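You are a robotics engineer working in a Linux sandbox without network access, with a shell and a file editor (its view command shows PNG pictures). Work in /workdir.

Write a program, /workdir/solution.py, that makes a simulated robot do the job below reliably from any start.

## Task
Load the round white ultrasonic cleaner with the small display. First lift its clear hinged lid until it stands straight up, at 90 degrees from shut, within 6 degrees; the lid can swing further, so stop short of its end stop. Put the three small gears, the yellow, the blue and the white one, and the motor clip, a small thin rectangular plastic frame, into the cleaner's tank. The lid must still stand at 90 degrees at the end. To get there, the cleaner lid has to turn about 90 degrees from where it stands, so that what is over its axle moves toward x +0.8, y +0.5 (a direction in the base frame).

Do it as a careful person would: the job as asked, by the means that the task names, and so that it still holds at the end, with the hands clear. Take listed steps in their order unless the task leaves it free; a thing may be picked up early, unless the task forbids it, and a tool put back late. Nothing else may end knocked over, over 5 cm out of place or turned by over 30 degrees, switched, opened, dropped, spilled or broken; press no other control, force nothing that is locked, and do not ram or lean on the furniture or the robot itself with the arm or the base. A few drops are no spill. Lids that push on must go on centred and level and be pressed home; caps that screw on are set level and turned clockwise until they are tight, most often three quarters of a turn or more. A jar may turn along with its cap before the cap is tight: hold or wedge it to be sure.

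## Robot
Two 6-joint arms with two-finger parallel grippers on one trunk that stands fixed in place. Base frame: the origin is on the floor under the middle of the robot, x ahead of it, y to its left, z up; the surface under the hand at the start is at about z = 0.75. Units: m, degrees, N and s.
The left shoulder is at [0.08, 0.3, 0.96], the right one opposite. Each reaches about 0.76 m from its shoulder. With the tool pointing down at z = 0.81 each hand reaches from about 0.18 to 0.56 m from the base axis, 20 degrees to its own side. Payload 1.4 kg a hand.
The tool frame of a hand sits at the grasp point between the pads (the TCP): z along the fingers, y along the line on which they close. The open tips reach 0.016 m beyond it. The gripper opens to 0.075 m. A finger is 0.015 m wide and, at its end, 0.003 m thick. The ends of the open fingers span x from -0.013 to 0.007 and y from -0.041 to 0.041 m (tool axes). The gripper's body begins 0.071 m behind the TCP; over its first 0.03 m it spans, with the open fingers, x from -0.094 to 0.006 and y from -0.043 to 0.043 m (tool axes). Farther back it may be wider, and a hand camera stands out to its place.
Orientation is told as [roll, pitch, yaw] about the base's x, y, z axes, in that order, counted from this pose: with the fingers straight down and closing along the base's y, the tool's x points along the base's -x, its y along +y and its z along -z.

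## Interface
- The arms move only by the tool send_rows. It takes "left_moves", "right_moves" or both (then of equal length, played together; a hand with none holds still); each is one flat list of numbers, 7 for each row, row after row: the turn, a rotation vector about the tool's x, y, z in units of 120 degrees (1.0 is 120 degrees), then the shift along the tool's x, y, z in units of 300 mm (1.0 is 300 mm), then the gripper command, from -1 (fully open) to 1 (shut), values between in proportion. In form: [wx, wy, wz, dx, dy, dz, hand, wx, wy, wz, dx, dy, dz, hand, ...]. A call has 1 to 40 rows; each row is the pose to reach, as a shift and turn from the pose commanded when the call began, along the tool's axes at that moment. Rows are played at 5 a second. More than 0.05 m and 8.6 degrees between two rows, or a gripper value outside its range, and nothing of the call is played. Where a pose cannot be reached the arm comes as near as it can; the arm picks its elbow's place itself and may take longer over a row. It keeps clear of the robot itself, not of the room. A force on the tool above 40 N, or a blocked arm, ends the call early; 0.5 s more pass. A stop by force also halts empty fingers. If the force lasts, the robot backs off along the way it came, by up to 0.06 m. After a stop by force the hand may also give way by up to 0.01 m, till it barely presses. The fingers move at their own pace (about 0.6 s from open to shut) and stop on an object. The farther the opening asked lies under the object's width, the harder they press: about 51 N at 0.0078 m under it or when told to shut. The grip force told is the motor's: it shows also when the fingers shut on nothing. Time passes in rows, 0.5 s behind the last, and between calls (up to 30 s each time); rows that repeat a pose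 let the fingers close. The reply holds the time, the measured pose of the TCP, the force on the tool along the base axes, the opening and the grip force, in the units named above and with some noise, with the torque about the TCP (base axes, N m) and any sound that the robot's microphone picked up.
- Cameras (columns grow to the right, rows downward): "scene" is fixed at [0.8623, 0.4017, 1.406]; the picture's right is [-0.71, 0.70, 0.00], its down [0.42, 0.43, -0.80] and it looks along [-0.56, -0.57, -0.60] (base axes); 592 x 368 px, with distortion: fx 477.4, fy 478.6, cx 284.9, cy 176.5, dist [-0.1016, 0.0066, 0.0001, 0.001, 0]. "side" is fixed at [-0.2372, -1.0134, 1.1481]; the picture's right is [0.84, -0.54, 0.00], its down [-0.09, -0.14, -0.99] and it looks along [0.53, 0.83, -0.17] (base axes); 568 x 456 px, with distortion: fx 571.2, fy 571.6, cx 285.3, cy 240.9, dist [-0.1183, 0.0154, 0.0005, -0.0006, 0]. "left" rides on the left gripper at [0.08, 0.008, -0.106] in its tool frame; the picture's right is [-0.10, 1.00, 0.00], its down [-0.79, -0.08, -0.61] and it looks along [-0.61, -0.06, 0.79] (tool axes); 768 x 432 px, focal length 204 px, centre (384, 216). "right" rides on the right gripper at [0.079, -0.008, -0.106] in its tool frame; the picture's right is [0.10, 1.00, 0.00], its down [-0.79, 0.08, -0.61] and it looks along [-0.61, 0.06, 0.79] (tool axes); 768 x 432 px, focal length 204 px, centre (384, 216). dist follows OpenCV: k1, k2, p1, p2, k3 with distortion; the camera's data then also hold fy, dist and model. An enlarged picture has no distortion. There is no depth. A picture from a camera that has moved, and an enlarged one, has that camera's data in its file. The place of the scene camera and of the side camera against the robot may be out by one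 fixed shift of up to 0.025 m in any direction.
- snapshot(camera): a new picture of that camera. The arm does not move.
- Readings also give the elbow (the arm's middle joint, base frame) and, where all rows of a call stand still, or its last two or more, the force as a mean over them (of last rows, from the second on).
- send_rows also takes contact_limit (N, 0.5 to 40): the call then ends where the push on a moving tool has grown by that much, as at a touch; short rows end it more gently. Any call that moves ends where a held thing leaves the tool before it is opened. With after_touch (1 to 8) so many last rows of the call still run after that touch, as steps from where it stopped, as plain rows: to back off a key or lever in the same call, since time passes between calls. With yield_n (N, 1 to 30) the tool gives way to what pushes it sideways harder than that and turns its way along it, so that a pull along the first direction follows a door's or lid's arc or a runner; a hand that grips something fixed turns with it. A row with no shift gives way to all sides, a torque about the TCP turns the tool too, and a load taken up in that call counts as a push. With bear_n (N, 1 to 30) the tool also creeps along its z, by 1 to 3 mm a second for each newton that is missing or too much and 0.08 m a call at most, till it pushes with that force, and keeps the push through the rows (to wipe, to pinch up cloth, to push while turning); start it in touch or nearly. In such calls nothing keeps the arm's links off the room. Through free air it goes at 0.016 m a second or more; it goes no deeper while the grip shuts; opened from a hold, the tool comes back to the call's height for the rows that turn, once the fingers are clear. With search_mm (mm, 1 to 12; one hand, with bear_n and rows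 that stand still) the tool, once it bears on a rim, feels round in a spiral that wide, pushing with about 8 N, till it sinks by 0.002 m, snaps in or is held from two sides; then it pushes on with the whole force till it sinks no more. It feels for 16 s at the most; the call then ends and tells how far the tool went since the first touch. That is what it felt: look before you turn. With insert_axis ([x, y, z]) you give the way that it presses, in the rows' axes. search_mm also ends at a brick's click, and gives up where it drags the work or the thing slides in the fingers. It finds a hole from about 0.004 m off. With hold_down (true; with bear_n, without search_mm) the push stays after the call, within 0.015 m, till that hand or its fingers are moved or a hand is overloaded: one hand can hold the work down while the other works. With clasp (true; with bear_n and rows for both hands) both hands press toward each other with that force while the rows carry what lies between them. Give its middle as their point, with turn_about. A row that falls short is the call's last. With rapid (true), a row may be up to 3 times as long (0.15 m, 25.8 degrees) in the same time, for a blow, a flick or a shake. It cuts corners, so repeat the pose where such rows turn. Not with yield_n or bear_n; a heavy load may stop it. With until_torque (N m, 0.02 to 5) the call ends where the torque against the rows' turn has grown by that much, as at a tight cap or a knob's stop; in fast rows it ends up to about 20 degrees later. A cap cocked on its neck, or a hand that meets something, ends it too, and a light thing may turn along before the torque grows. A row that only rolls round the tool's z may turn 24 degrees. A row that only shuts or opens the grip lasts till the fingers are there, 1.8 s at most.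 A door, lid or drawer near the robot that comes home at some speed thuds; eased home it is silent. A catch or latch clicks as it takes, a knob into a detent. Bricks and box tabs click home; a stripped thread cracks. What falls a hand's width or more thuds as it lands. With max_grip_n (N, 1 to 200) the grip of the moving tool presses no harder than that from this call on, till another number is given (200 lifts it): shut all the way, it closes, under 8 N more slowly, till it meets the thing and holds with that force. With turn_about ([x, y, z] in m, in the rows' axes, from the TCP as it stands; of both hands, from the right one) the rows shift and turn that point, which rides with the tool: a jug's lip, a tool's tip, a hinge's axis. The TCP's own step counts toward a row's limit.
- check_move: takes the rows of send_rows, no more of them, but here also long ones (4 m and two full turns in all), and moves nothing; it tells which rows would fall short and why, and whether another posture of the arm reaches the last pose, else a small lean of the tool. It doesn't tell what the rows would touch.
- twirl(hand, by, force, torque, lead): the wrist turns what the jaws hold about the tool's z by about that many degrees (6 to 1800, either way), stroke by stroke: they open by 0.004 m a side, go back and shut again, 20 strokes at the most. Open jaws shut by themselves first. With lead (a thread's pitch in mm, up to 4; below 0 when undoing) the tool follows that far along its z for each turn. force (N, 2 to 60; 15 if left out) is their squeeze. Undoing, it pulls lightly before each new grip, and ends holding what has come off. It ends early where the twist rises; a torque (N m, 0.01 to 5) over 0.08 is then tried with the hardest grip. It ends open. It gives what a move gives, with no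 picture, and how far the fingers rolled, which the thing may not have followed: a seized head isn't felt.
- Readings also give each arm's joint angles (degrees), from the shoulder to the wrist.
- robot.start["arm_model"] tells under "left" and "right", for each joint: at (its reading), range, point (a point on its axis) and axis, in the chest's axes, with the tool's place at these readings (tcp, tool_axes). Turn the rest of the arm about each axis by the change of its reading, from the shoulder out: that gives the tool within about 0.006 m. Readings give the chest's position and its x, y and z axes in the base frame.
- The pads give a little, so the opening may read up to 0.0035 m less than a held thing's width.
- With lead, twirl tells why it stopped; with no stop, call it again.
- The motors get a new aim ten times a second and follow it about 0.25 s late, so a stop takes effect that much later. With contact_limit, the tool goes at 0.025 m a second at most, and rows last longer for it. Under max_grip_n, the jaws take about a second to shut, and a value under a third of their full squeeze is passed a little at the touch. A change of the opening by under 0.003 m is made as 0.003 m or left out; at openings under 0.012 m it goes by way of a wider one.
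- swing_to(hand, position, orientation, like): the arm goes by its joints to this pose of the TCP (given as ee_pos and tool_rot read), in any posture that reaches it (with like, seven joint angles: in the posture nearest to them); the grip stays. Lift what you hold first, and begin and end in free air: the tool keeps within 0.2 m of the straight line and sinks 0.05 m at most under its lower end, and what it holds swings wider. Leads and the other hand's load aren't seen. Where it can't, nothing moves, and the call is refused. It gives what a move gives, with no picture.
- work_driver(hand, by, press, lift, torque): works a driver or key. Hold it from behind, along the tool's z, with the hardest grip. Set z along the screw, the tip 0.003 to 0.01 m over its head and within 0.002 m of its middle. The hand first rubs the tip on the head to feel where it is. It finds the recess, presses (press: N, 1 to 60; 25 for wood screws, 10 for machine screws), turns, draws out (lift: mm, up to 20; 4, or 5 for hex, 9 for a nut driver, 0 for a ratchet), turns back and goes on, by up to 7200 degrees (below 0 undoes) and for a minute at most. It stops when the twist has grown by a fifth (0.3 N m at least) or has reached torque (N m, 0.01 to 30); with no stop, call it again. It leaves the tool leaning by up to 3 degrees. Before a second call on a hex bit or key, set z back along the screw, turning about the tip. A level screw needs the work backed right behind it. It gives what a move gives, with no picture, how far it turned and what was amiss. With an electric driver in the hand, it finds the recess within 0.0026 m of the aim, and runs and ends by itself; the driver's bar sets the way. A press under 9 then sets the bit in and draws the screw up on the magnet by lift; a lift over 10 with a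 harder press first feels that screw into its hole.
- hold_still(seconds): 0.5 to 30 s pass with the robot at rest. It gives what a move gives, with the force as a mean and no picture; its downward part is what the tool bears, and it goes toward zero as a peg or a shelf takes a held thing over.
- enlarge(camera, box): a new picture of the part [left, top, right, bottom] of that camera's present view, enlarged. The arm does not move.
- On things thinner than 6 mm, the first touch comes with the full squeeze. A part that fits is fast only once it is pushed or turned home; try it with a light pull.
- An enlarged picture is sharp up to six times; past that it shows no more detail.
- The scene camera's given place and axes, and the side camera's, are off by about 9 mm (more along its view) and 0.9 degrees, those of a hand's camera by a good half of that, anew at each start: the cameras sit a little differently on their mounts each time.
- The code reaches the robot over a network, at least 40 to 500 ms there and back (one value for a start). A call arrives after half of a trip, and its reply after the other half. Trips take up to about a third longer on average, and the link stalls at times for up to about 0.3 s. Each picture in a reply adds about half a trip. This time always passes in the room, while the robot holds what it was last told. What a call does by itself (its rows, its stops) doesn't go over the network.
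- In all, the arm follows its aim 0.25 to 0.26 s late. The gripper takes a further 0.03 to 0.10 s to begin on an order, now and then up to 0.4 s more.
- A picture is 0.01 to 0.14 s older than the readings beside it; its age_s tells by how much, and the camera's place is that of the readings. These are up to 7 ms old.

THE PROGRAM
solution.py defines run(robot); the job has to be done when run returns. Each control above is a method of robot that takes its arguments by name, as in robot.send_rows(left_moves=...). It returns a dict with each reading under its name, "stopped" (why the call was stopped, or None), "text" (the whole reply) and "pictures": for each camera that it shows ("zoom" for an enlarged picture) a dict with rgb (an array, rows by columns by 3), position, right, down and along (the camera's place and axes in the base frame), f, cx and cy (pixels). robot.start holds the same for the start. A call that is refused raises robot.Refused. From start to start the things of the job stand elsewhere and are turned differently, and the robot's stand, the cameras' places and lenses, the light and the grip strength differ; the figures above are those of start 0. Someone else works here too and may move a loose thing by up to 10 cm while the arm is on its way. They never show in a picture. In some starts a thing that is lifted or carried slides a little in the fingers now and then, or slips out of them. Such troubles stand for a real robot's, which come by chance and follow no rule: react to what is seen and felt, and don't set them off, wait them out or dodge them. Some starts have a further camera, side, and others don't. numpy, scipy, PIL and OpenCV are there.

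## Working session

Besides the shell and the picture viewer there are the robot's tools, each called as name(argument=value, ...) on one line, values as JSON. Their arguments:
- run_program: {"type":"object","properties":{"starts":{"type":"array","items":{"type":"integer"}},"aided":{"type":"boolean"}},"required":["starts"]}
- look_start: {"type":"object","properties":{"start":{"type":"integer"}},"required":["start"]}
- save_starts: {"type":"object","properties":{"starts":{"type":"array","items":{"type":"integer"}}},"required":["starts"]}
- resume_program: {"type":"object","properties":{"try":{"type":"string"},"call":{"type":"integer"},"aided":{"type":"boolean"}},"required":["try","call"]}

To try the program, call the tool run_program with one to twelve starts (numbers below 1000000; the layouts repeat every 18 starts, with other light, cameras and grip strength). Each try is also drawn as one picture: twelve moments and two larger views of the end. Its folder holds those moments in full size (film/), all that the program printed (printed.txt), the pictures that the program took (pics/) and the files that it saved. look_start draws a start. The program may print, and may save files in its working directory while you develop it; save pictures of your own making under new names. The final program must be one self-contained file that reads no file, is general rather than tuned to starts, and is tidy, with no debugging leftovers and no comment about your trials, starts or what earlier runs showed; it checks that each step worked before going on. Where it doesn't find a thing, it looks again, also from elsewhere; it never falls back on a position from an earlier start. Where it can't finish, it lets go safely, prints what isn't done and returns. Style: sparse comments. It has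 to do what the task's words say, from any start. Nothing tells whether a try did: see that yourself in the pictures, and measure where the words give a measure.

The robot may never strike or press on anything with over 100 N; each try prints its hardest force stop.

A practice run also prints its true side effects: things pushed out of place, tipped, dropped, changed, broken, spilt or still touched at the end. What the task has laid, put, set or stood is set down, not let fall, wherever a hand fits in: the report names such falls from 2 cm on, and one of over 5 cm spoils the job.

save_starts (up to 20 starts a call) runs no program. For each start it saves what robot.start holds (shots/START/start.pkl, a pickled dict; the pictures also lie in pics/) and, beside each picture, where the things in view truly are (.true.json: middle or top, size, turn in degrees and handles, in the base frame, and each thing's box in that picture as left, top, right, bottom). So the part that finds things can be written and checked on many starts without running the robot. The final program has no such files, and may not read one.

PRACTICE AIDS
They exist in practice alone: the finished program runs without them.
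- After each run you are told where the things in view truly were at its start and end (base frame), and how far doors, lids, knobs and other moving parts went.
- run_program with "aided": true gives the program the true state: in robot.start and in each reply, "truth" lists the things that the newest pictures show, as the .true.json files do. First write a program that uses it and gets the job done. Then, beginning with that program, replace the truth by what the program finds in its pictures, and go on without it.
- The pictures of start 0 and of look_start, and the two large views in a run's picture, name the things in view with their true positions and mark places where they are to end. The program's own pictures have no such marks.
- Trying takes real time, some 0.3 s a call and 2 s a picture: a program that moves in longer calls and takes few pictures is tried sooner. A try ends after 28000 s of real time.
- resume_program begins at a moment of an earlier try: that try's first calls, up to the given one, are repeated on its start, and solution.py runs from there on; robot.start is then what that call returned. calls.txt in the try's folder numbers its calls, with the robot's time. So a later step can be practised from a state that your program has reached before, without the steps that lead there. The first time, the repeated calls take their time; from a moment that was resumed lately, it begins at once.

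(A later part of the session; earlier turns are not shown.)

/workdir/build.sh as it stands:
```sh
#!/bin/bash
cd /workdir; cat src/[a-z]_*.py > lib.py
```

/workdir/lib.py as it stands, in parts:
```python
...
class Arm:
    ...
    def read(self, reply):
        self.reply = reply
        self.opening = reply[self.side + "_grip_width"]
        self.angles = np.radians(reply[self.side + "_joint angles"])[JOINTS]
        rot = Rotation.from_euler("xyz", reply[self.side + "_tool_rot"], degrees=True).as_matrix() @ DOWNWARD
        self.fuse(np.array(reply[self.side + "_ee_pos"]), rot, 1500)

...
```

```bash
cd /workdir && for r in 031_start169 031_start174 023_start156; do echo == $r; grep -n "TROUBLE fingers" -B11 -A12 runs/$r/trace.txt | grep -v "via\|drift" | cut -c1-150; done
```

```text
== 031_start169
27-  plan_grasp right gap 20 open 34 y14 t20 l0
28-   go pick<load<fetch miss [1.2 1.3 0.7] F [-3.1, -1.3, 1.4] w33.9 t124
29-  locate#22 yellow gear 1.01 [ 582. -165.] off [1.  0.5] links 7 el 47 z750
31-   go close_in<pick<load miss [-4.2 -0.6 -7.3] F [-1.6, -1.2, 2.0] w33.9 t128
32-   go close_in<pick<load miss [0.2 0.1 3.5] F [6.8, 1.4, -0.8] w33.9 t129
33-   go close_in<pick<load miss [-1.6 -1.3 -7.1] F [-8.4, -1.5, 3.4] w33.9 t131
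34-   jaws 0.0 -> 5.0 7.5 N
35-   jaws 0.0 -> 4.5 27.2 N
36-   jaws 34.0 -> 34.4 0.0 N
37-   go withdraw<pick<load miss [-0.8 -0.3  2.8] F [-1.1, 0.7, -1.6] w34.4 t143
38:TROUBLE fingers missed yellow gear pick<load<fetch
39-  locate#25 yellow gear 1.01 [ 584.6 -162.8] off [ 0.  -0.8] links 7 el 72 z750
40-  plan_grasp right gap 28 open 34 y-27 t20 l-0
41-   go pick<load<fetch miss [ 1.7 -0.  -1.7] F [-0.5, 0.0, 2.0] w34.4 t160
42-  locate#27 yellow gear 0.97 [ 584.6 -162.6] off [0.  0.3] links 7 el 47 z750
44-   go close_in<pick<load miss [ 0.5 -1.1 -7.1] F [-8.5, -1.9, 3.0] w34.4 t165
45-   jaws 0.0 -> 17.1 3.7 N
46-   jaws 0.0 -> 16.2 26.4 N
47-   go withdraw<pick<load miss [-2.5  1.6  2.4] F [0.6, -1.1, -1.2] w16.2 t174
48-  plan_placing right gap 8 open 21 y-33 t20 l18
49-  way [ 34.8 -98.4  60.3  13.1 -47.7  60.3   8.7 -31.7  42.3   0.    0.   15. ]
== 031_start174
39-  tank#22 let go [ 6.4 10.1 11.3] new [-19.2   1.8]
40-  locate#24 blue gear 0.71 [ 544.5 -137.9] off [0.  0.3] links 7 el 76 z750
41-  plan_grasp right gap 15 open 32 y18 t15 l0
42-   go pick<load<fetch miss [ 0.4  0.1 -1.4] F [0.2, -0.9, 1.8] w32.3 t188
43-  locate#26 blue gear 0.87 [ 544.5 -138.4] off [ 0.  -0.5] links 7 el 52 z750
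45-   go close_in<pick<load miss [ 0.9 -0.1 -7.2] F [-3.0, -0.7, 3.6] w32.3 t194
46-   jaws 0.0 -> 5.1 6.0 N
47-   jaws 0.0 -> 4.6 28.3 N
48-   jaws 31.8 -> 31.6 0.1 N
49-   go withdraw<pick<load miss [0.4 0.5 2.9] F [1.2, 0.1, -1.3] w31.6 t210
50:TROUBLE fingers missed blue gear pick<load<fetch
51-  locate#29 blue gear 0.82 [ 546.7 -136.8] off [0.  0.3] links 7 el 62 z750
52-  plan_grasp right gap 15 open 32 y-29 t15 l-0
53-   go pick<load<fetch miss [ 2.7 -0.4  0.6] F [-1.2, 0.1, 1.1] w31.6 t225
54-  locate#31 blue gear 0.83 [ 546.7 -136.3] off [0.  0.5] links 7 el 50 z750
56-   go close_in<pick<load miss [ 3.8 -1.  -7.1] F [-8.6, -2.1, 3.9] w31.5 t231
57-   go close_in<pick<load miss [ 1.  -0.5  3.8] F [1.2, 1.4, -1.6] w31.6 t233
58-   go close_in<pick<load miss [ 2.3 -1.3 -7. ] F [0.9, 1.6, 4.8] w31.5 t235
59-   jaws 0.0 -> 14.6 5.2 N
60-   jaws 0.0 -> 13.9 30.7 N
61-   go withdraw<pick<load miss [0.5 2.  3.6] F [-0.3, 0.0, -2.9] w13.9 t246
62-  plan_placing right gap 10 open 19 y-11 t15 l18
== 023_start156
23-   lidview#16 90.0 score 1.5 rival 0.7 [ 3.5  3.2 31.5]
24-LID 90.0 true None
25-  locate#18 yellow gear 1.00 [ 642.5 -255.8] off [ 1.8 -0.7] links 7 el 69 z750
26-  plan_grasp right gap 9 open 34 y-2 t25 l0
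27-   go pick<load<fetch miss [ 0.   0.  -3.6] F [-6.5, -0.4, -0.2] w34.0 t126
28-  locate#20 yellow gear 0.91 [ 642.7 -256.1] off [ 0.2 -0.2] links 7 el 45 z750
30-   go close_in<pick<load miss [-0.3  0.2 -7.4] F [-5.3, 0.6, 3.0] w34.0 t131
31-   jaws 0.0 -> 4.5 12.3 N
32-   jaws 34.0 -> 33.5 0.1 N
33-   go withdraw<pick<load miss [0.3 0.7 2.9] F [4.1, 0.0, -0.8] w33.5 t141
34:TROUBLE fingers missed yellow gear pick<load<fetch
35-  locate#23 yellow gear 0.00 [ 559.5 -285.6] off [-25. -25.] links 7 el 62 z750
36-  locate#25 yellow gear 0.96 [ 642.2 -256.7] off [-0.8 -0.2] links 7 el 55 z750
37-  plan_grasp right gap 22 open 34 y-38 t30 l0
38-   go pick<load<fetch miss [ 1.4 -2.5 -0.5] F [-0.4, 0.7, 1.5] w33.5 t162
39-  locate#27 yellow gear 0.87 [ 642.2 -256.7] off [0. 0.] links 7 el 41 z750
41-   go close_in<pick<load miss [-1.5 -1.9 -7.2] F [-4.1, 0.2, 3.2] w33.5 t168
42-   jaws 0.0 -> 16.5 14.1 N
43-   go withdraw<pick<load miss [1.4 0.5 4.5] F [1.5, -0.1, -1.2] w16.5 t174
44-  plan_placing right gap 8 open 22 y-4 t30 l11
45-  way [ 59.9 -65.   61.1  16.2 -24.3  61.1  11.2 -16.8  43.1   0.    0.   15. ]
--
80-  tank#41 let go [ 3.9 20.3 12.9] new [-22.   -1.8]
81-  locate#43 white gear 0.94 [ 760.3 -213.7] off [ 1.  -0.5] links 7 el 59 z750
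82-  plan_grasp right gap 11 open 33 y7 t55 l0
83-  locate#45 white gear 0.58 [ 761.3 -213.7] off [1. 0.] links 7 el 26 z750
85-   go close_in<pick<load miss [ -3.9   1.2 -10. ] F [2.3, 1.0, 2.0] w33.3 t300
86-   go close_in<pick<load miss [ 6.1  2.2 13.4] F [-8.5, -2.3, -0.8] w33.3 t301
87-   go close_in<pick<load miss [-2.5  0.1 -7.2] F [4.0, 0.2, 1.7] w33.3 t303
88-   jaws 0.0 -> 5.0 11.8 N
89-   jaws 33.0 -> 33.0 0.0 N
90-   go withdraw<pick<load miss [ 1.8 -0.3  4.7] F [3.8, 0.2, -0.8] w33.0 t313
91:TROUBLE fingers missed white gear pick<load<fetch
92-  locate#48 white gear 0.85 [ 760.7 -212.4] off [ 0.  -0.3] links 7 el 51 z750
93-  plan_grasp right gap 11 open 33 y7 t55 l0
94-  locate#50 white gear 0.54 [ 761.  -212.1] off [0.2 0.3] links 7 el 27 z750
96-   go close_in<pick<load miss [-1.8  0.2 -7.2] F [0.7, -0.1, 2.3] w33.0 t336
97-   go close_in<pick<load miss [ 4.8  1.3 13.3] F [-1.0, -0.8, -2.5] w33.0 t338
98-   go close_in<pick<load miss [-1.9  0.9 -7.6] F [0.2, 0.7, 0.8] w33.0 t340
99-   jaws 0.0 -> 15.5 14.0 N
100-   go withdraw<pick<load miss [-0.1 -0.3  2.6] F [6.6, 0.0, -1.7] w15.5 t346
101-  plan_placing right gap 8 open 20 y-16 t10 l13
102-  way [  61.4 -101.3   61.4   37.   -50.4   61.4   26.2  -35.7   43.4    0.     0.    15. ]
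```

run_program(starts=[175,177,178,179,180,181,182,183])

```text
start 175: the program ran to its end; ended at 427 s after 156 calls; force stops 0; side effects: none; picture: runs/032_start175/film.png
truly, at the start (base frame, m): cleaner lid middle [0.459, 0.068, 0.842], turned to -0.0 degrees (shut 0.0, open 105.0); spur gear middle [0.544, -0.107, 0.753], turned -70.0 degrees; ultrasonic cleaner middle [0.449, 0.054, 0.794], turned -36.0 degrees; spur gear middle [0.359, -0.124, 0.753], turned 22.0 degrees; spur gear middle [0.593, -0.211, 0.753], turned -114.0 degrees; motor clip middle [0.311, -0.232, 0.753], turned 152.0 degrees; running chassis front left wheel middle [0.48, -0.292, 0.79], turned to 0.0 degrees (shut 0.0, open 360.0); sponge middle [0.371, -0.279, 0.762]; car power switch middle [0.502, -0.314, 0.8], slid to 0.0 (shut 0.0, open 0.008); running chassis middle [0.527, -0.321, 0.791], turned 25.0 degrees; running chassis front right wheel middle [0.534, -0.267, 0.79], turned to 0.0 degrees (shut 0.0, open 360.0); running chassis pinion gear middle [0.53, -0.355, 0.79], turned to 0.0 degrees (shut 0.0, open 360.0); running chassis rear left wheel middle [0.52, -0.377, 0.79], turned to 0.0 degrees (shut 0.0, open 360.0); running chassis drive gear middle [0.537, -0.342, 0.791], turned to 0.0 degrees (shut 0.0, open 360.0); pit stand middle [0.527, -0.322, 0.765], turned 25.0 degrees; running chassis rear right wheel middle [0.574, -0.352, 0.79], turned to 0.0 degrees (shut 0.0, open 360.0)
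truly, at the end (base frame, m): cleaner lid middle [0.501, 0.126, 0.91], turned to 90.4 degrees (shut 0.0, open 105.0); spur gear middle [0.476, 0.082, 0.787], turned 53.0 degrees; ultrasonic cleaner middle [0.449, 0.054, 0.794], turned -36.0 degrees; spur gear middle [0.464, 0.1, 0.787], turned -42.0 degrees; spur gear middle [0.489, 0.076, 0.789], turned 53.0 degrees; motor clip middle [0.478, 0.085, 0.792], turned 60.0 degrees; sponge middle [0.371, -0.279, 0.762]; running chassis front left wheel middle [0.48, -0.292, 0.79], turned to 0.0 degrees (shut 0.0, open 360.0); car power switch middle [0.502, -0.314, 0.8], slid to 0.0 (shut 0.0, open 0.008); running chassis middle [0.527, -0.321, 0.791], turned 25.0 degrees; running chassis front right wheel middle [0.534, -0.267, 0.79], turned to 0.0 degrees (shut 0.0, open 360.0); running chassis pinion gear middle [0.53, -0.355, 0.79], turned to 0.0 degrees (shut 0.0, open 360.0); running chassis rear left wheel middle [0.52, -0.377, 0.79], turned to 0.0 degrees (shut 0.0, open 360.0); running chassis drive gear middle [0.537, -0.342, 0.791], turned to 0.0 degrees (shut 0.0, open 360.0); pit stand middle [0.527, -0.322, 0.765], turned 25.0 degrees; running chassis rear right wheel middle [0.574, -0.352, 0.79], turned to 0.0 degrees (shut 0.0, open 360.0)
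truly, parts that move: cleaner lid turns from 0 (shut) to 105 (open) degrees: -0 at the start, -0 to 90.4 on the way, 90.4 at the end; running chassis front left wheel turns from 0 (shut) to 360 (open) degrees: 0 at the start, 0 to 0 on the way, 0 at the end; car power switch slides from 0 (shut) to 8 (open) mm: 0 at the start, 0 to 0 on the way, 0 at the end; running chassis front right wheel turns from 0 (shut) to 360 (open) degrees: 0 at the start, 0 to 0 on the way, 0 at the end; running chassis pinion gear turns from 0 (shut) to 360 (open) degrees: 0 at the start, 0 to 0 on the way, 0 at the end; running chassis rear left wheel turns from 0 (shut) to 360 (open) degrees: 0 at the start, 0 to 0 on the way, 0 at the end; running chassis drive gear turns from 0 (shut) to 360 (open) degrees: 0 at the start, 0 to 0 on the way, 0 at the end; running chassis rear right wheel turns from 0 (shut) to 360 (open) degrees: 0 at the start, 0 to 0 on the way, 0 at the end
clock 427 cpu 120 pics 51 mb 471 ['KIN right 90.4', 'LID 89.5 true None', 'fingers missed white gear pick<load<fetc', 'LID 89.5 true None']

start 177: the program ran to its end; ended at 356 s after 144 calls; force stops 0; side effects: none; picture: runs/032_start177/film.png
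truly, at the start (base frame, m): cleaner lid middle [0.417, 0.045, 0.842], turned to -0.0 degrees (shut 0.0, open 105.0); spur gear middle [0.404, -0.214, 0.753], turned -168.0 degrees; ultrasonic cleaner middle [0.406, 0.032, 0.794], turned -41.0 degrees; spur gear middle [0.388, -0.275, 0.753], turned 22.0 degrees; spur gear middle [0.535, -0.154, 0.753], turned -167.0 degrees; motor clip middle [0.244, -0.19, 0.753], turned -93.0 degrees; car power switch middle [0.432, -0.314, 0.8], slid to 0.0 (shut 0.0, open 0.008); running chassis front left wheel middle [0.409, -0.292, 0.79], turned to 0.0 degrees (shut 0.0, open 360.0); running chassis middle [0.456, -0.321, 0.791], turned 25.0 degrees; running chassis front right wheel middle [0.463, -0.267, 0.79], turned to 0.0 degrees (shut 0.0, open 360.0); running chassis drive gear middle [0.466, -0.342, 0.791], turned to 0.0 degrees (shut 0.0, open 360.0); running chassis pinion gear middle [0.459, -0.355, 0.79], turned to 0.0 degrees (shut 0.0, open 360.0); running chassis rear left wheel middle [0.449, -0.377, 0.79], turned to 0.0 degrees (shut 0.0, open 360.0); pit stand middle [0.456, -0.322, 0.765], turned 25.0 degrees; running chassis rear right wheel middle [0.503, -0.352, 0.79], turned to 0.0 degrees (shut 0.0, open 360.0); sponge middle [0.301, -0.279, 0.762]
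truly, at the end (base frame, m): cleaner lid middle [0.464, 0.1, 0.91], turned to 91.1 degrees (shut 0.0, open 105.0); spur gear middle [0.43, 0.057, 0.787], turned 143.0 degrees; ultrasonic cleaner middle [0.406, 0.032, 0.794], turned -41.0 degrees; spur gear middle [0.45, 0.053, 0.787], turned 24.0 degrees; spur gear middle [0.426, 0.07, 0.789], turned 142.0 degrees; motor clip middle [0.426, 0.059, 0.79], turned -127.0 degrees; car power switch middle [0.432, -0.314, 0.8], slid to 0.0 (shut 0.0, open 0.008); running chassis front left wheel middle [0.409, -0.292, 0.79], turned to 0.0 degrees (shut 0.0, open 360.0); running chassis middle [0.456, -0.321, 0.791], turned 25.0 degrees; running chassis front right wheel middle [0.463, -0.267, 0.79], turned to 0.0 degrees (shut 0.0, open 360.0); running chassis drive gear middle [0.466, -0.342, 0.791], turned to 0.0 degrees (shut 0.0, open 360.0); running chassis pinion gear middle [0.459, -0.355, 0.79], turned to 0.0 degrees (shut 0.0, open 360.0); running chassis rear left wheel middle [0.449, -0.377, 0.79], turned to 0.0 degrees (shut 0.0, open 360.0); pit stand middle [0.456, -0.322, 0.765], turned 25.0 degrees; running chassis rear right wheel middle [0.503, -0.352, 0.79], turned to 0.0 degrees (shut 0.0, open 360.0); sponge middle [0.301, -0.279, 0.762]
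truly, parts that move: cleaner lid turns from 0 (shut) to 105 (open) degrees: -0 at the start, -0 to 91.1 on the way, 91.1 at the end; car power switch slides from 0 (shut) to 8 (open) mm: 0 at the start, 0 to 0 on the way, 0 at the end; running chassis front left wheel turns from 0 (shut) to 360 (open) degrees: 0 at the start, 0 to 0 on the way, 0 at the end; running chassis front right wheel turns from 0 (shut) to 360 (open) degrees: 0 at the start, 0 to 0 on the way, 0 at the end; running chassis drive gear turns from 0 (shut) to 360 (open) degrees: 0 at the start, 0 to 0 on the way, 0 at the end; running chassis pinion gear turns from 0 (shut) to 360 (open) degrees: 0 at the start, 0 to 0 on the way, 0 at the end; running chassis rear left wheel turns from 0 (shut) to 360 (open) degrees: 0 at the start, 0 to 0 on the way, 0 at the end; running chassis rear right wheel turns from 0 (shut) to 360 (open) degrees: 0 at the start, 0 to 0 on the way, 0 at the end
clock 355 cpu 121 pics 52 mb 480 ['KIN right 89.1', 'LID 89.0 true None', 'yellow gear has been moved pick<load<fet', 'LID 90.5 true None']

start 178: the program ran to its end; ended at 386 s after 139 calls; force stops 0; side effects: none; picture: runs/032_start178/film.png
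truly, at the start (base frame, m): cleaner lid middle [0.476, 0.029, 0.842], turned to -0.0 degrees (shut 0.0, open 105.0); spur gear middle [0.544, -0.214, 0.753], turned -16.0 degrees; ultrasonic cleaner middle [0.468, 0.013, 0.794], turned -27.0 degrees; spur gear middle [0.529, -0.102, 0.753], turned -51.0 degrees; spur gear middle [0.711, -0.193, 0.753], turned -71.0 degrees; motor clip middle [0.349, -0.237, 0.753], turned 14.0 degrees; sponge middle [0.407, -0.315, 0.762]; running chassis front left wheel middle [0.515, -0.327, 0.79], turned to 0.0 degrees (shut 0.0, open 360.0); car power switch middle [0.538, -0.35, 0.8], slid to 0.0 (shut 0.0, open 0.008); running chassis middle [0.562, -0.357, 0.791], turned 25.0 degrees; running chassis front right wheel middle [0.569, -0.302, 0.79], turned to 0.0 degrees (shut 0.0, open 360.0); running chassis drive gear middle [0.573, -0.377, 0.791], turned to 0.0 degrees (shut 0.0, open 360.0); pit stand middle [0.562, -0.357, 0.765], turned 25.0 degrees; running chassis rear left wheel middle [0.555, -0.412, 0.79], turned to 0.0 degrees (shut 0.0, open 360.0); running chassis rear right wheel middle [0.609, -0.387, 0.79], turned to 0.0 degrees (shut 0.0, open 360.0); cleaner start button middle [0.459, -0.057, 0.786], slid to -0.0 (shut 0.0, open 0.002)
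truly, at the end (base frame, m): cleaner lid middle [0.508, 0.091, 0.91], turned to 89.6 degrees (shut 0.0, open 105.0); spur gear middle [0.476, 0.024, 0.787], turned -71.0 degrees; ultrasonic cleaner middle [0.468, 0.013, 0.794], turned -27.0 degrees; spur gear middle [0.459, 0.05, 0.787], turned -130.0 degrees; spur gear middle [0.494, 0.053, 0.787], turned -91.0 degrees; motor clip middle [0.486, 0.047, 0.789], turned 72.0 degrees; sponge middle [0.407, -0.315, 0.762]; running chassis front left wheel middle [0.515, -0.327, 0.79], turned to 0.0 degrees (shut 0.0, open 360.0); car power switch middle [0.538, -0.35, 0.8], slid to 0.0 (shut 0.0, open 0.008); running chassis middle [0.562, -0.357, 0.791], turned 25.0 degrees; running chassis front right wheel middle [0.569, -0.302, 0.79], turned to 0.0 degrees (shut 0.0, open 360.0); pit stand middle [0.562, -0.357, 0.765], turned 25.0 degrees; running chassis drive gear middle [0.573, -0.377, 0.791], turned to 0.0 degrees (shut 0.0, open 360.0); running chassis rear left wheel middle [0.555, -0.412, 0.79], turned to 0.0 degrees (shut 0.0, open 360.0); running chassis rear right wheel middle [0.609, -0.387, 0.79], turned to 0.0 degrees (shut 0.0, open 360.0); cleaner start button middle [0.459, -0.057, 0.786], slid to -0.0 (shut 0.0, open 0.002)
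truly, parts that move: cleaner lid turns from 0 (shut) to 105 (open) degrees: -0 at the start, -0 to 89.6 on the way, 89.6 at the end; running chassis front left wheel turns from 0 (shut) to 360 (open) degrees: 0 at the start, 0 to 0 on the way, 0 at the end; car power switch slides from 0 (shut) to 8 (open) mm: 0 at the start, 0 to 0 on the way, 0 at the end; running chassis front right wheel turns from 0 (shut) to 360 (open) degrees: 0 at the start, 0 to 0 on the way, 0 at the end; running chassis drive gear turns from 0 (shut) to 360 (open) degrees: 0 at the start, 0 to 0 on the way, 0 at the end; running chassis rear left wheel turns from 0 (shut) to 360 (open) degrees: 0 at the start, 0 to 0 on the way, 0 at the end; running chassis rear right wheel turns from 0 (shut) to 360 (open) degrees: 0 at the start, 0 to 0 on the way, 0 at the end; cleaner start button slides from 0 (shut) to 2 (open) mm: -0 at the start, -0 to -0 on the way, -0 at the end
clock 386 cpu 111 pics 48 mb 457 ['KIN right 89.4', 'LID 88.5 true None', 'yellow gear has been moved pick<load<fet', 'LID 89.0 true None']

start 179: the program ran to its end; ended at 342 s after 139 calls; force stops 0; side effects: none; picture: runs/032_start179/film.png
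truly, at the start (base frame, m): cleaner lid middle [0.456, -0.019, 0.842], turned to -0.0 degrees (shut 0.0, open 105.0); spur gear middle [0.652, -0.246, 0.753], turned -48.0 degrees; ultrasonic cleaner middle [0.444, -0.032, 0.794], turned -42.0 degrees; spur gear middle [0.57, -0.099, 0.753], turned -86.0 degrees; spur gear middle [0.525, -0.179, 0.753], turned -80.0 degrees; motor clip middle [0.392, -0.207, 0.753], turned 45.0 degrees; sponge middle [0.407, -0.315, 0.762]; running chassis front left wheel middle [0.515, -0.327, 0.79], turned to 0.0 degrees (shut 0.0, open 360.0); car power switch middle [0.538, -0.35, 0.8], slid to 0.0 (shut 0.0, open 0.008); running chassis middle [0.562, -0.357, 0.791], turned 25.0 degrees; running chassis front right wheel middle [0.569, -0.302, 0.79], turned to 0.0 degrees (shut 0.0, open 360.0); running chassis pinion gear middle [0.565, -0.39, 0.79], turned to 0.0 degrees (shut 0.0, open 360.0); running chassis drive gear middle [0.573, -0.377, 0.791], turned to 0.0 degrees (shut 0.0, open 360.0); pit stand middle [0.562, -0.357, 0.765], turned 25.0 degrees; running chassis rear left wheel middle [0.555, -0.412, 0.79], turned to 0.0 degrees (shut 0.0, open 360.0); cleaner start button middle [0.417, -0.097, 0.786], slid to -0.0 (shut 0.0, open 0.002)
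truly, at the end (base frame, m): cleaner lid middle [0.503, 0.032, 0.91], turned to 89.4 degrees (shut 0.0, open 105.0); spur gear middle [0.475, 0.006, 0.787], turned 69.0 degrees; ultrasonic cleaner middle [0.444, -0.032, 0.794], turned -42.0 degrees; spur gear middle [0.465, -0.015, 0.787], turned -65.0 degrees; spur gear middle [0.485, -0.013, 0.787], turned 37.0 degrees; motor clip middle [0.481, -0.003, 0.789], turned 56.0 degrees; sponge middle [0.407, -0.315, 0.762]; running chassis front left wheel middle [0.515, -0.327, 0.79], turned to 0.0 degrees (shut 0.0, open 360.0); car power switch middle [0.538, -0.35, 0.8], slid to 0.0 (shut 0.0, open 0.008); running chassis middle [0.562, -0.357, 0.791], turned 25.0 degrees; running chassis front right wheel middle [0.569, -0.302, 0.79], turned to 0.0 degrees (shut 0.0, open 360.0); running chassis pinion gear middle [0.565, -0.39, 0.79], turned to 0.0 degrees (shut 0.0, open 360.0); pit stand middle [0.562, -0.357, 0.765], turned 25.0 degrees; running chassis drive gear middle [0.573, -0.377, 0.791], turned to 0.0 degrees (shut 0.0, open 360.0); running chassis rear left wheel middle [0.555, -0.412, 0.79], turned to 0.0 degrees (shut 0.0, open 360.0); cleaner start button middle [0.417, -0.097, 0.786], slid to -0.0 (shut 0.0, open 0.002)
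truly, parts that move: cleaner lid turns from 0 (shut) to 105 (open) degrees: -0 at the start, -0 to 89.4 on the way, 89.4 at the end; running chassis front left wheel turns from 0 (shut) to 360 (open) degrees: 0 at the start, 0 to 0 on the way, 0 at the end; car power switch slides from 0 (shut) to 8 (open) mm: 0 at the start, 0 to 0 on the way, 0 at the end; running chassis front right wheel turns from 0 (shut) to 360 (open) degrees: 0 at the start, 0 to 0 on the way, 0 at the end; running chassis pinion gear turns from 0 (shut) to 360 (open) degrees: 0 at the start, 0 to 0 on the way, 0 at the end; running chassis drive gear turns from 0 (shut) to 360 (open) degrees: 0 at the start, 0 to 0 on the way, 0 at the end; running chassis rear left wheel turns from 0 (shut) to 360 (open) degrees: 0 at the start, 0 to 0 on the way, 0 at the end; cleaner start button slides from 0 (shut) to 2 (open) mm: -0 at the start, -0 to -0 on the way, -0 at the end
clock 342 cpu 103 pics 44 mb 444 ['KIN right 89.2', 'LID 88.5 true None', 'LID 87.5 true None']

start 180: the program ran to its end; ended at 334 s after 145 calls; force stops 0; side effects: none; picture: runs/032_start180/film.png
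truly, at the start (base frame, m): cleaner lid middle [0.499, 0.027, 0.845], turned to -0.0 degrees (shut 0.0, open 105.0); spur gear middle [0.462, -0.197, 0.753], turned -39.0 degrees; ultrasonic cleaner middle [0.486, 0.019, 0.796], turned -57.0 degrees; spur gear middle [0.513, -0.211, 0.753], turned 167.0 degrees; spur gear middle [0.603, -0.221, 0.753], turned 25.0 degrees; motor clip middle [0.301, -0.156, 0.753], turned -137.0 degrees; sponge middle [0.407, -0.315, 0.762]; running chassis front left wheel middle [0.515, -0.327, 0.79], turned to 0.0 degrees (shut 0.0, open 360.0); car power switch middle [0.538, -0.35, 0.8], slid to 0.0 (shut 0.0, open 0.008); running chassis middle [0.562, -0.357, 0.791], turned 25.0 degrees; running chassis front right wheel middle [0.569, -0.302, 0.79], turned to 0.0 degrees (shut 0.0, open 360.0); running chassis pinion gear middle [0.565, -0.39, 0.79], turned to 0.0 degrees (shut 0.0, open 360.0); running chassis drive gear middle [0.573, -0.377, 0.791], turned to 0.0 degrees (shut 0.0, open 360.0); pit stand middle [0.562, -0.357, 0.765], turned 25.0 degrees; running chassis rear left wheel middle [0.555, -0.412, 0.79], turned to 0.0 degrees (shut 0.0, open 360.0); running chassis rear right wheel middle [0.609, -0.387, 0.79], turned to 0.0 degrees (shut 0.0, open 360.0)
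truly, at the end (base frame, m): cleaner lid middle [0.555, 0.063, 0.916], turned to 89.5 degrees (shut 0.0, open 105.0); spur gear middle [0.516, 0.039, 0.79], turned 54.0 degrees; ultrasonic cleaner middle [0.486, 0.02, 0.795], turned -57.0 degrees; spur gear middle [0.519, 0.015, 0.79], turned 116.0 degrees; spur gear middle [0.541, 0.024, 0.791], turned -17.0 degrees; motor clip middle [0.513, 0.046, 0.79], turned 18.0 degrees; sponge middle [0.407, -0.315, 0.762]; running chassis front left wheel middle [0.515, -0.327, 0.79], turned to 0.0 degrees (shut 0.0, open 360.0); car power switch middle [0.538, -0.35, 0.8], slid to 0.0 (shut 0.0, open 0.008); running chassis middle [0.562, -0.357, 0.791], turned 25.0 degrees; running chassis front right wheel middle [0.569, -0.302, 0.79], turned to 0.0 degrees (shut 0.0, open 360.0); running chassis pinion gear middle [0.565, -0.39, 0.79], turned to 0.0 degrees (shut 0.0, open 360.0); running chassis drive gear middle [0.573, -0.377, 0.791], turned to 0.0 degrees (shut 0.0, open 360.0); pit stand middle [0.562, -0.357, 0.765], turned 25.0 degrees; running chassis rear left wheel middle [0.555, -0.412, 0.79], turned to 0.0 degrees (shut 0.0, open 360.0); running chassis rear right wheel middle [0.609, -0.387, 0.79], turned to 0.0 degrees (shut 0.0, open 360.0)
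truly, parts that move: cleaner lid turns from 0 (shut) to 105 (open) degrees: -0 at the start, -0 to 89.6 on the way, 89.5 at the end; running chassis front left wheel turns from 0 (shut) to 360 (open) degrees: 0 at the start, 0 to 0 on the way, 0 at the end; car power switch slides from 0 (shut) to 8 (open) mm: 0 at the start, 0 to 0 on the way, 0 at the end; running chassis front right wheel turns from 0 (shut) to 360 (open) degrees: 0 at the start, 0 to 0 on the way, 0 at the end; running chassis pinion gear turns from 0 (shut) to 360 (open) degrees: 0 at the start, 0 to 0 on the way, 0 at the end; running chassis drive gear turns from 0 (shut) to 360 (open) degrees: 0 at the start, 0 to 0 on the way, 0 at the end; running chassis rear left wheel turns from 0 (shut) to 360 (open) degrees: 0 at the start, 0 to 0 on the way, 0 at the end; running chassis rear right wheel turns from 0 (shut) to 360 (open) degrees: 0 at the start, 0 to 0 on the way, 0 at the end
clock 334 cpu 106 pics 45 mb 446 ['KIN right 90.0', 'LID 89.0 true None', 'LID 88.5 true None']

start 181: the program ran to its end; ended at 346 s after 135 calls; force stops 0; side effects: none; picture: runs/032_start181/film.png
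truly, at the start (base frame, m): cleaner lid middle [0.448, 0.08, 0.842], turned to -0.0 degrees (shut 0.0, open 105.0); spur gear middle [0.602, -0.134, 0.753], turned -150.0 degrees; ultrasonic cleaner middle [0.439, 0.066, 0.794], turned -35.0 degrees; spur gear middle [0.409, -0.153, 0.753], turned -167.0 degrees; spur gear middle [0.532, -0.216, 0.753], turned -43.0 degrees; motor clip middle [0.447, -0.242, 0.753], turned 117.0 degrees; sponge middle [0.371, -0.279, 0.762]; running chassis front left wheel middle [0.48, -0.292, 0.79], turned to 0.0 degrees (shut 0.0, open 360.0); car power switch middle [0.502, -0.314, 0.8], slid to 0.0 (shut 0.0, open 0.008); running chassis middle [0.527, -0.321, 0.791], turned 25.0 degrees; running chassis front right wheel middle [0.534, -0.267, 0.79], turned to 0.0 degrees (shut 0.0, open 360.0); running chassis pinion gear middle [0.53, -0.355, 0.79], turned to 0.0 degrees (shut 0.0, open 360.0); running chassis rear left wheel middle [0.52, -0.377, 0.79], turned to 0.0 degrees (shut 0.0, open 360.0); running chassis drive gear middle [0.537, -0.342, 0.791], turned to 0.0 degrees (shut 0.0, open 360.0); pit stand middle [0.527, -0.322, 0.765], turned 25.0 degrees; running chassis rear right wheel middle [0.574, -0.352, 0.79], turned to 0.0 degrees (shut 0.0, open 360.0)
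truly, at the end (base frame, m): cleaner lid middle [0.488, 0.138, 0.91], turned to 89.5 degrees (shut 0.0, open 105.0); spur gear middle [0.46, 0.109, 0.788], turned -59.0 degrees; ultrasonic cleaner middle [0.438, 0.066, 0.794], turned -35.0 degrees; spur gear middle [0.479, 0.098, 0.788], turned 148.0 degrees; spur gear middle [0.442, 0.099, 0.788], turned 94.0 degrees; motor clip middle [0.466, 0.1, 0.79], turned 64.0 degrees; sponge middle [0.371, -0.279, 0.762]; running chassis front left wheel middle [0.48, -0.292, 0.79], turned to 0.0 degrees (shut 0.0, open 360.0); car power switch middle [0.502, -0.314, 0.8], slid to 0.0 (shut 0.0, open 0.008); running chassis middle [0.527, -0.321, 0.791], turned 25.0 degrees; running chassis front right wheel middle [0.534, -0.267, 0.79], turned to 0.0 degrees (shut 0.0, open 360.0); running chassis pinion gear middle [0.53, -0.355, 0.79], turned to 0.0 degrees (shut 0.0, open 360.0); running chassis rear left wheel middle [0.52, -0.377, 0.79], turned to 0.0 degrees (shut 0.0, open 360.0); running chassis drive gear middle [0.537, -0.342, 0.791], turned to 0.0 degrees (shut 0.0, open 360.0); pit stand middle [0.527, -0.322, 0.765], turned 25.0 degrees; running chassis rear right wheel middle [0.574, -0.352, 0.79], turned to 0.0 degrees (shut 0.0, open 360.0)
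truly, parts that move: cleaner lid turns from 0 (shut) to 105 (open) degrees: -0 at the start, -0 to 89.6 on the way, 89.5 at the end; running chassis front left wheel turns from 0 (shut) to 360 (open) degrees: 0 at the start, 0 to 0 on the way, 0 at the end; car power switch slides from 0 (shut) to 8 (open) mm: 0 at the start, 0 to 0 on the way, 0 at the end; running chassis front right wheel turns from 0 (shut) to 360 (open) degrees: 0 at the start, 0 to 0 on the way, 0 at the end; running chassis pinion gear turns from 0 (shut) to 360 (open) degrees: 0 at the start, 0 to 0 on the way, 0 at the end; running chassis rear left wheel turns from 0 (shut) to 360 (open) degrees: 0 at the start, 0 to 0 on the way, 0 at the end; running chassis drive gear turns from 0 (shut) to 360 (open) degrees: 0 at the start, 0 to 0 on the way, 0 at the end; running chassis rear right wheel turns from 0 (shut) to 360 (open) degrees: 0 at the start, 0 to 0 on the way, 0 at the end
clock 346 cpu 104 pics 45 mb 444 ['KIN right 90.0', 'LID 89.0 true None', 'LID 88.5 true None']

start 182: the program ran to its end; ended at 353 s after 147 calls; force stops 0; side effects: none; picture: runs/032_start182/film.png
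truly, at the start (base frame, m): cleaner lid middle [0.482, 0.053, 0.842], turned to -0.0 degrees (shut 0.0, open 105.0); spur gear middle [0.549, -0.083, 0.753], turned 107.0 degrees; ultrasonic cleaner middle [0.465, 0.054, 0.794], turned -93.0 degrees; spur gear middle [0.551, -0.254, 0.753], turned -43.0 degrees; spur gear middle [0.45, -0.127, 0.753], turned -55.0 degrees; motor clip middle [0.292, -0.169, 0.753], turned 18.0 degrees; running chassis front left wheel middle [0.48, -0.292, 0.79], turned to 0.0 degrees (shut 0.0, open 360.0); sponge middle [0.371, -0.279, 0.762]; running chassis middle [0.527, -0.321, 0.791], turned 25.0 degrees; running chassis front right wheel middle [0.534, -0.267, 0.79], turned to 0.0 degrees (shut 0.0, open 360.0); running chassis rear left wheel middle [0.52, -0.377, 0.79], turned to 0.0 degrees (shut 0.0, open 360.0); running chassis drive gear middle [0.537, -0.342, 0.791], turned to 0.0 degrees (shut 0.0, open 360.0); pit stand middle [0.527, -0.322, 0.765], turned 25.0 degrees; running chassis rear right wheel middle [0.574, -0.352, 0.79], turned to 0.0 degrees (shut 0.0, open 360.0); ultrasonic cleaner plug middle [0.583, 0.159, 0.793], turned -45.0 degrees; ultrasonic cleaner cord middle [0.557, 0.097, 0.775]
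truly, at the end (base frame, m): cleaner lid middle [0.551, 0.049, 0.91], turned to 89.0 degrees (shut 0.0, open 105.0); spur gear middle [0.506, 0.047, 0.787], turned -121.0 degrees; ultrasonic cleaner middle [0.464, 0.054, 0.794], turned -93.0 degrees; spur gear middle [0.498, 0.06, 0.789], turned 9.0 degrees; spur gear middle [0.506, 0.076, 0.787], turned 3.0 degrees; motor clip middle [0.501, 0.058, 0.79], turned -2.0 degrees; sponge middle [0.371, -0.279, 0.762]; running chassis front left wheel middle [0.48, -0.292, 0.79], turned to 0.0 degrees (shut 0.0, open 360.0); running chassis middle [0.527, -0.321, 0.791], turned 25.0 degrees; running chassis front right wheel middle [0.534, -0.267, 0.79], turned to 0.0 degrees (shut 0.0, open 360.0); running chassis rear left wheel middle [0.52, -0.377, 0.79], turned to 0.0 degrees (shut 0.0, open 360.0); running chassis drive gear middle [0.537, -0.342, 0.791], turned to 0.0 degrees (shut 0.0, open 360.0); pit stand middle [0.527, -0.322, 0.765], turned 25.0 degrees; running chassis rear right wheel middle [0.574, -0.352, 0.79], turned to 0.0 degrees (shut 0.0, open 360.0); ultrasonic cleaner plug middle [0.583, 0.159, 0.793], turned -45.0 degrees; ultrasonic cleaner cord middle [0.557, 0.097, 0.775]
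truly, parts that move: cleaner lid turns from 0 (shut) to 105 (open) degrees: -0 at the start, -0 to 89 on the way, 89 at the end; running chassis front left wheel turns from 0 (shut) to 360 (open) degrees: 0 at the start, 0 to 0 on the way, 0 at the end; running chassis front right wheel turns from 0 (shut) to 360 (open) degrees: 0 at the start, 0 to 0 on the way, 0 at the end; running chassis rear left wheel turns from 0 (shut) to 360 (open) degrees: 0 at the start, 0 to 0 on the way, 0 at the end; running chassis drive gear turns from 0 (shut) to 360 (open) degrees: 0 at the start, 0 to 0 on the way, 0 at the end; running chassis rear right wheel turns from 0 (shut) to 360 (open) degrees: 0 at the start, 0 to 0 on the way, 0 at the end; car power switch slides from 0 (shut) to 8 (open) mm: 0 at the start, 0 to 0 on the way, 0 at the end; running chassis pinion gear turns from 0 (shut) to 360 (open) degrees: 0 at the start, 0 to 0 on the way, 0 at the end
clock 352 cpu 120 pics 49 mb 467 ['KIN right 89.1', 'LID 87.5 true None', 'fingers missed yellow gear pick<load<fet', 'LID 88.5 true None']

start 183: the program ran to its end; ended at 328 s after 137 calls; force stops 0; side effects: none; picture: runs/032_start183/film.png
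truly, at the start (base frame, m): cleaner lid middle [0.434, 0.023, 0.842], turned to -0.0 degrees (shut 0.0, open 105.0); spur gear middle [0.518, -0.144, 0.753], turned 162.0 degrees; ultrasonic cleaner middle [0.419, 0.013, 0.794], turned -57.0 degrees; spur gear middle [0.387, -0.168, 0.753], turned 176.0 degrees; spur gear middle [0.588, -0.27, 0.753], turned -27.0 degrees; motor clip middle [0.24, -0.205, 0.753], turned -30.0 degrees; running chassis front left wheel middle [0.445, -0.327, 0.79], turned to 0.0 degrees (shut 0.0, open 360.0); car power switch middle [0.467, -0.35, 0.8], slid to 0.0 (shut 0.0, open 0.008); sponge middle [0.336, -0.315, 0.762]; running chassis front right wheel middle [0.499, -0.302, 0.79], turned to 0.0 degrees (shut 0.0, open 360.0); running chassis middle [0.491, -0.357, 0.791], turned 25.0 degrees; running chassis drive gear middle [0.502, -0.377, 0.791], turned to 0.0 degrees (shut 0.0, open 360.0); pit stand middle [0.491, -0.357, 0.765], turned 25.0 degrees; running chassis rear left wheel middle [0.484, -0.412, 0.79], turned to 0.0 degrees (shut 0.0, open 360.0); running chassis rear right wheel middle [0.538, -0.387, 0.79], turned to 0.0 degrees (shut 0.0, open 360.0); ultrasonic cleaner plug middle [0.548, 0.124, 0.793], turned -45.0 degrees
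truly, at the end (base frame, m): cleaner lid middle [0.492, 0.06, 0.91], turned to 89.1 degrees (shut 0.0, open 105.0); spur gear middle [0.447, 0.033, 0.787], turned -54.0 degrees; ultrasonic cleaner middle [0.419, 0.013, 0.794], turned -57.0 degrees; spur gear middle [0.447, 0.053, 0.787], turned 100.0 degrees; spur gear middle [0.463, 0.022, 0.787], turned 83.0 degrees; motor clip middle [0.456, 0.032, 0.79], turned 26.0 degrees; running chassis front left wheel middle [0.445, -0.327, 0.79], turned to 0.0 degrees (shut 0.0, open 360.0); car power switch middle [0.467, -0.35, 0.8], slid to 0.0 (shut 0.0, open 0.008); sponge middle [0.336, -0.315, 0.762]; running chassis front right wheel middle [0.499, -0.302, 0.79], turned to 0.0 degrees (shut 0.0, open 360.0); running chassis middle [0.491, -0.357, 0.791], turned 25.0 degrees; running chassis drive gear middle [0.502, -0.377, 0.791], turned to 0.0 degrees (shut 0.0, open 360.0); running chassis pinion gear middle [0.495, -0.39, 0.79], turned to 0.0 degrees (shut 0.0, open 360.0); pit stand middle [0.491, -0.357, 0.765], turned 25.0 degrees; running chassis rear left wheel middle [0.484, -0.412, 0.79], turned to 0.0 degrees (shut 0.0, open 360.0); running chassis rear right wheel middle [0.538, -0.387, 0.79], turned to 0.0 degrees (shut 0.0, open 360.0)
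truly, parts that move: cleaner lid turns from 0 (shut) to 105 (open) degrees: -0 at the start, -0 to 89.1 on the way, 89.1 at the end; running chassis front left wheel turns from 0 (shut) to 360 (open) degrees: 0 at the start, 0 to 0 on the way, 0 at the end; car power switch slides from 0 (shut) to 8 (open) mm: 0 at the start, 0 to 0 on the way, 0 at the end; running chassis front right wheel turns from 0 (shut) to 360 (open) degrees: 0 at the start, 0 to 0 on the way, 0 at the end; running chassis drive gear turns from 0 (shut) to 360 (open) degrees: 0 at the start, 0 to 0 on the way, 0 at the end; running chassis rear left wheel turns from 0 (shut) to 360 (open) degrees: 0 at the start, 0 to 0 on the way, 0 at the end; running chassis rear right wheel turns from 0 (shut) to 360 (open) degrees: 0 at the start, 0 to 0 on the way, 0 at the end; cleaner start button slides from 0 (shut) to 2 (open) mm: -0 at the start, -0 to -0 on the way, -0 at the end
clock 328 cpu 101 pics 45 mb 453 ['KIN right 89.1', 'LID 88.0 true None', 'LID 88.5 true None']
```

```bash
cd /workdir && ./build.sh && cp lib.py solution.py && wc -l solution.py && awk 'length>125' solution.py | head; grep -n "print(\|open(\|pickle\|truth" solution.py; python3 -c "import ast;ast.parse(open('solution.py').read())"
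```

```text
1892 solution.py
1892:        print(f"Not done: {step} ({trouble})")
```

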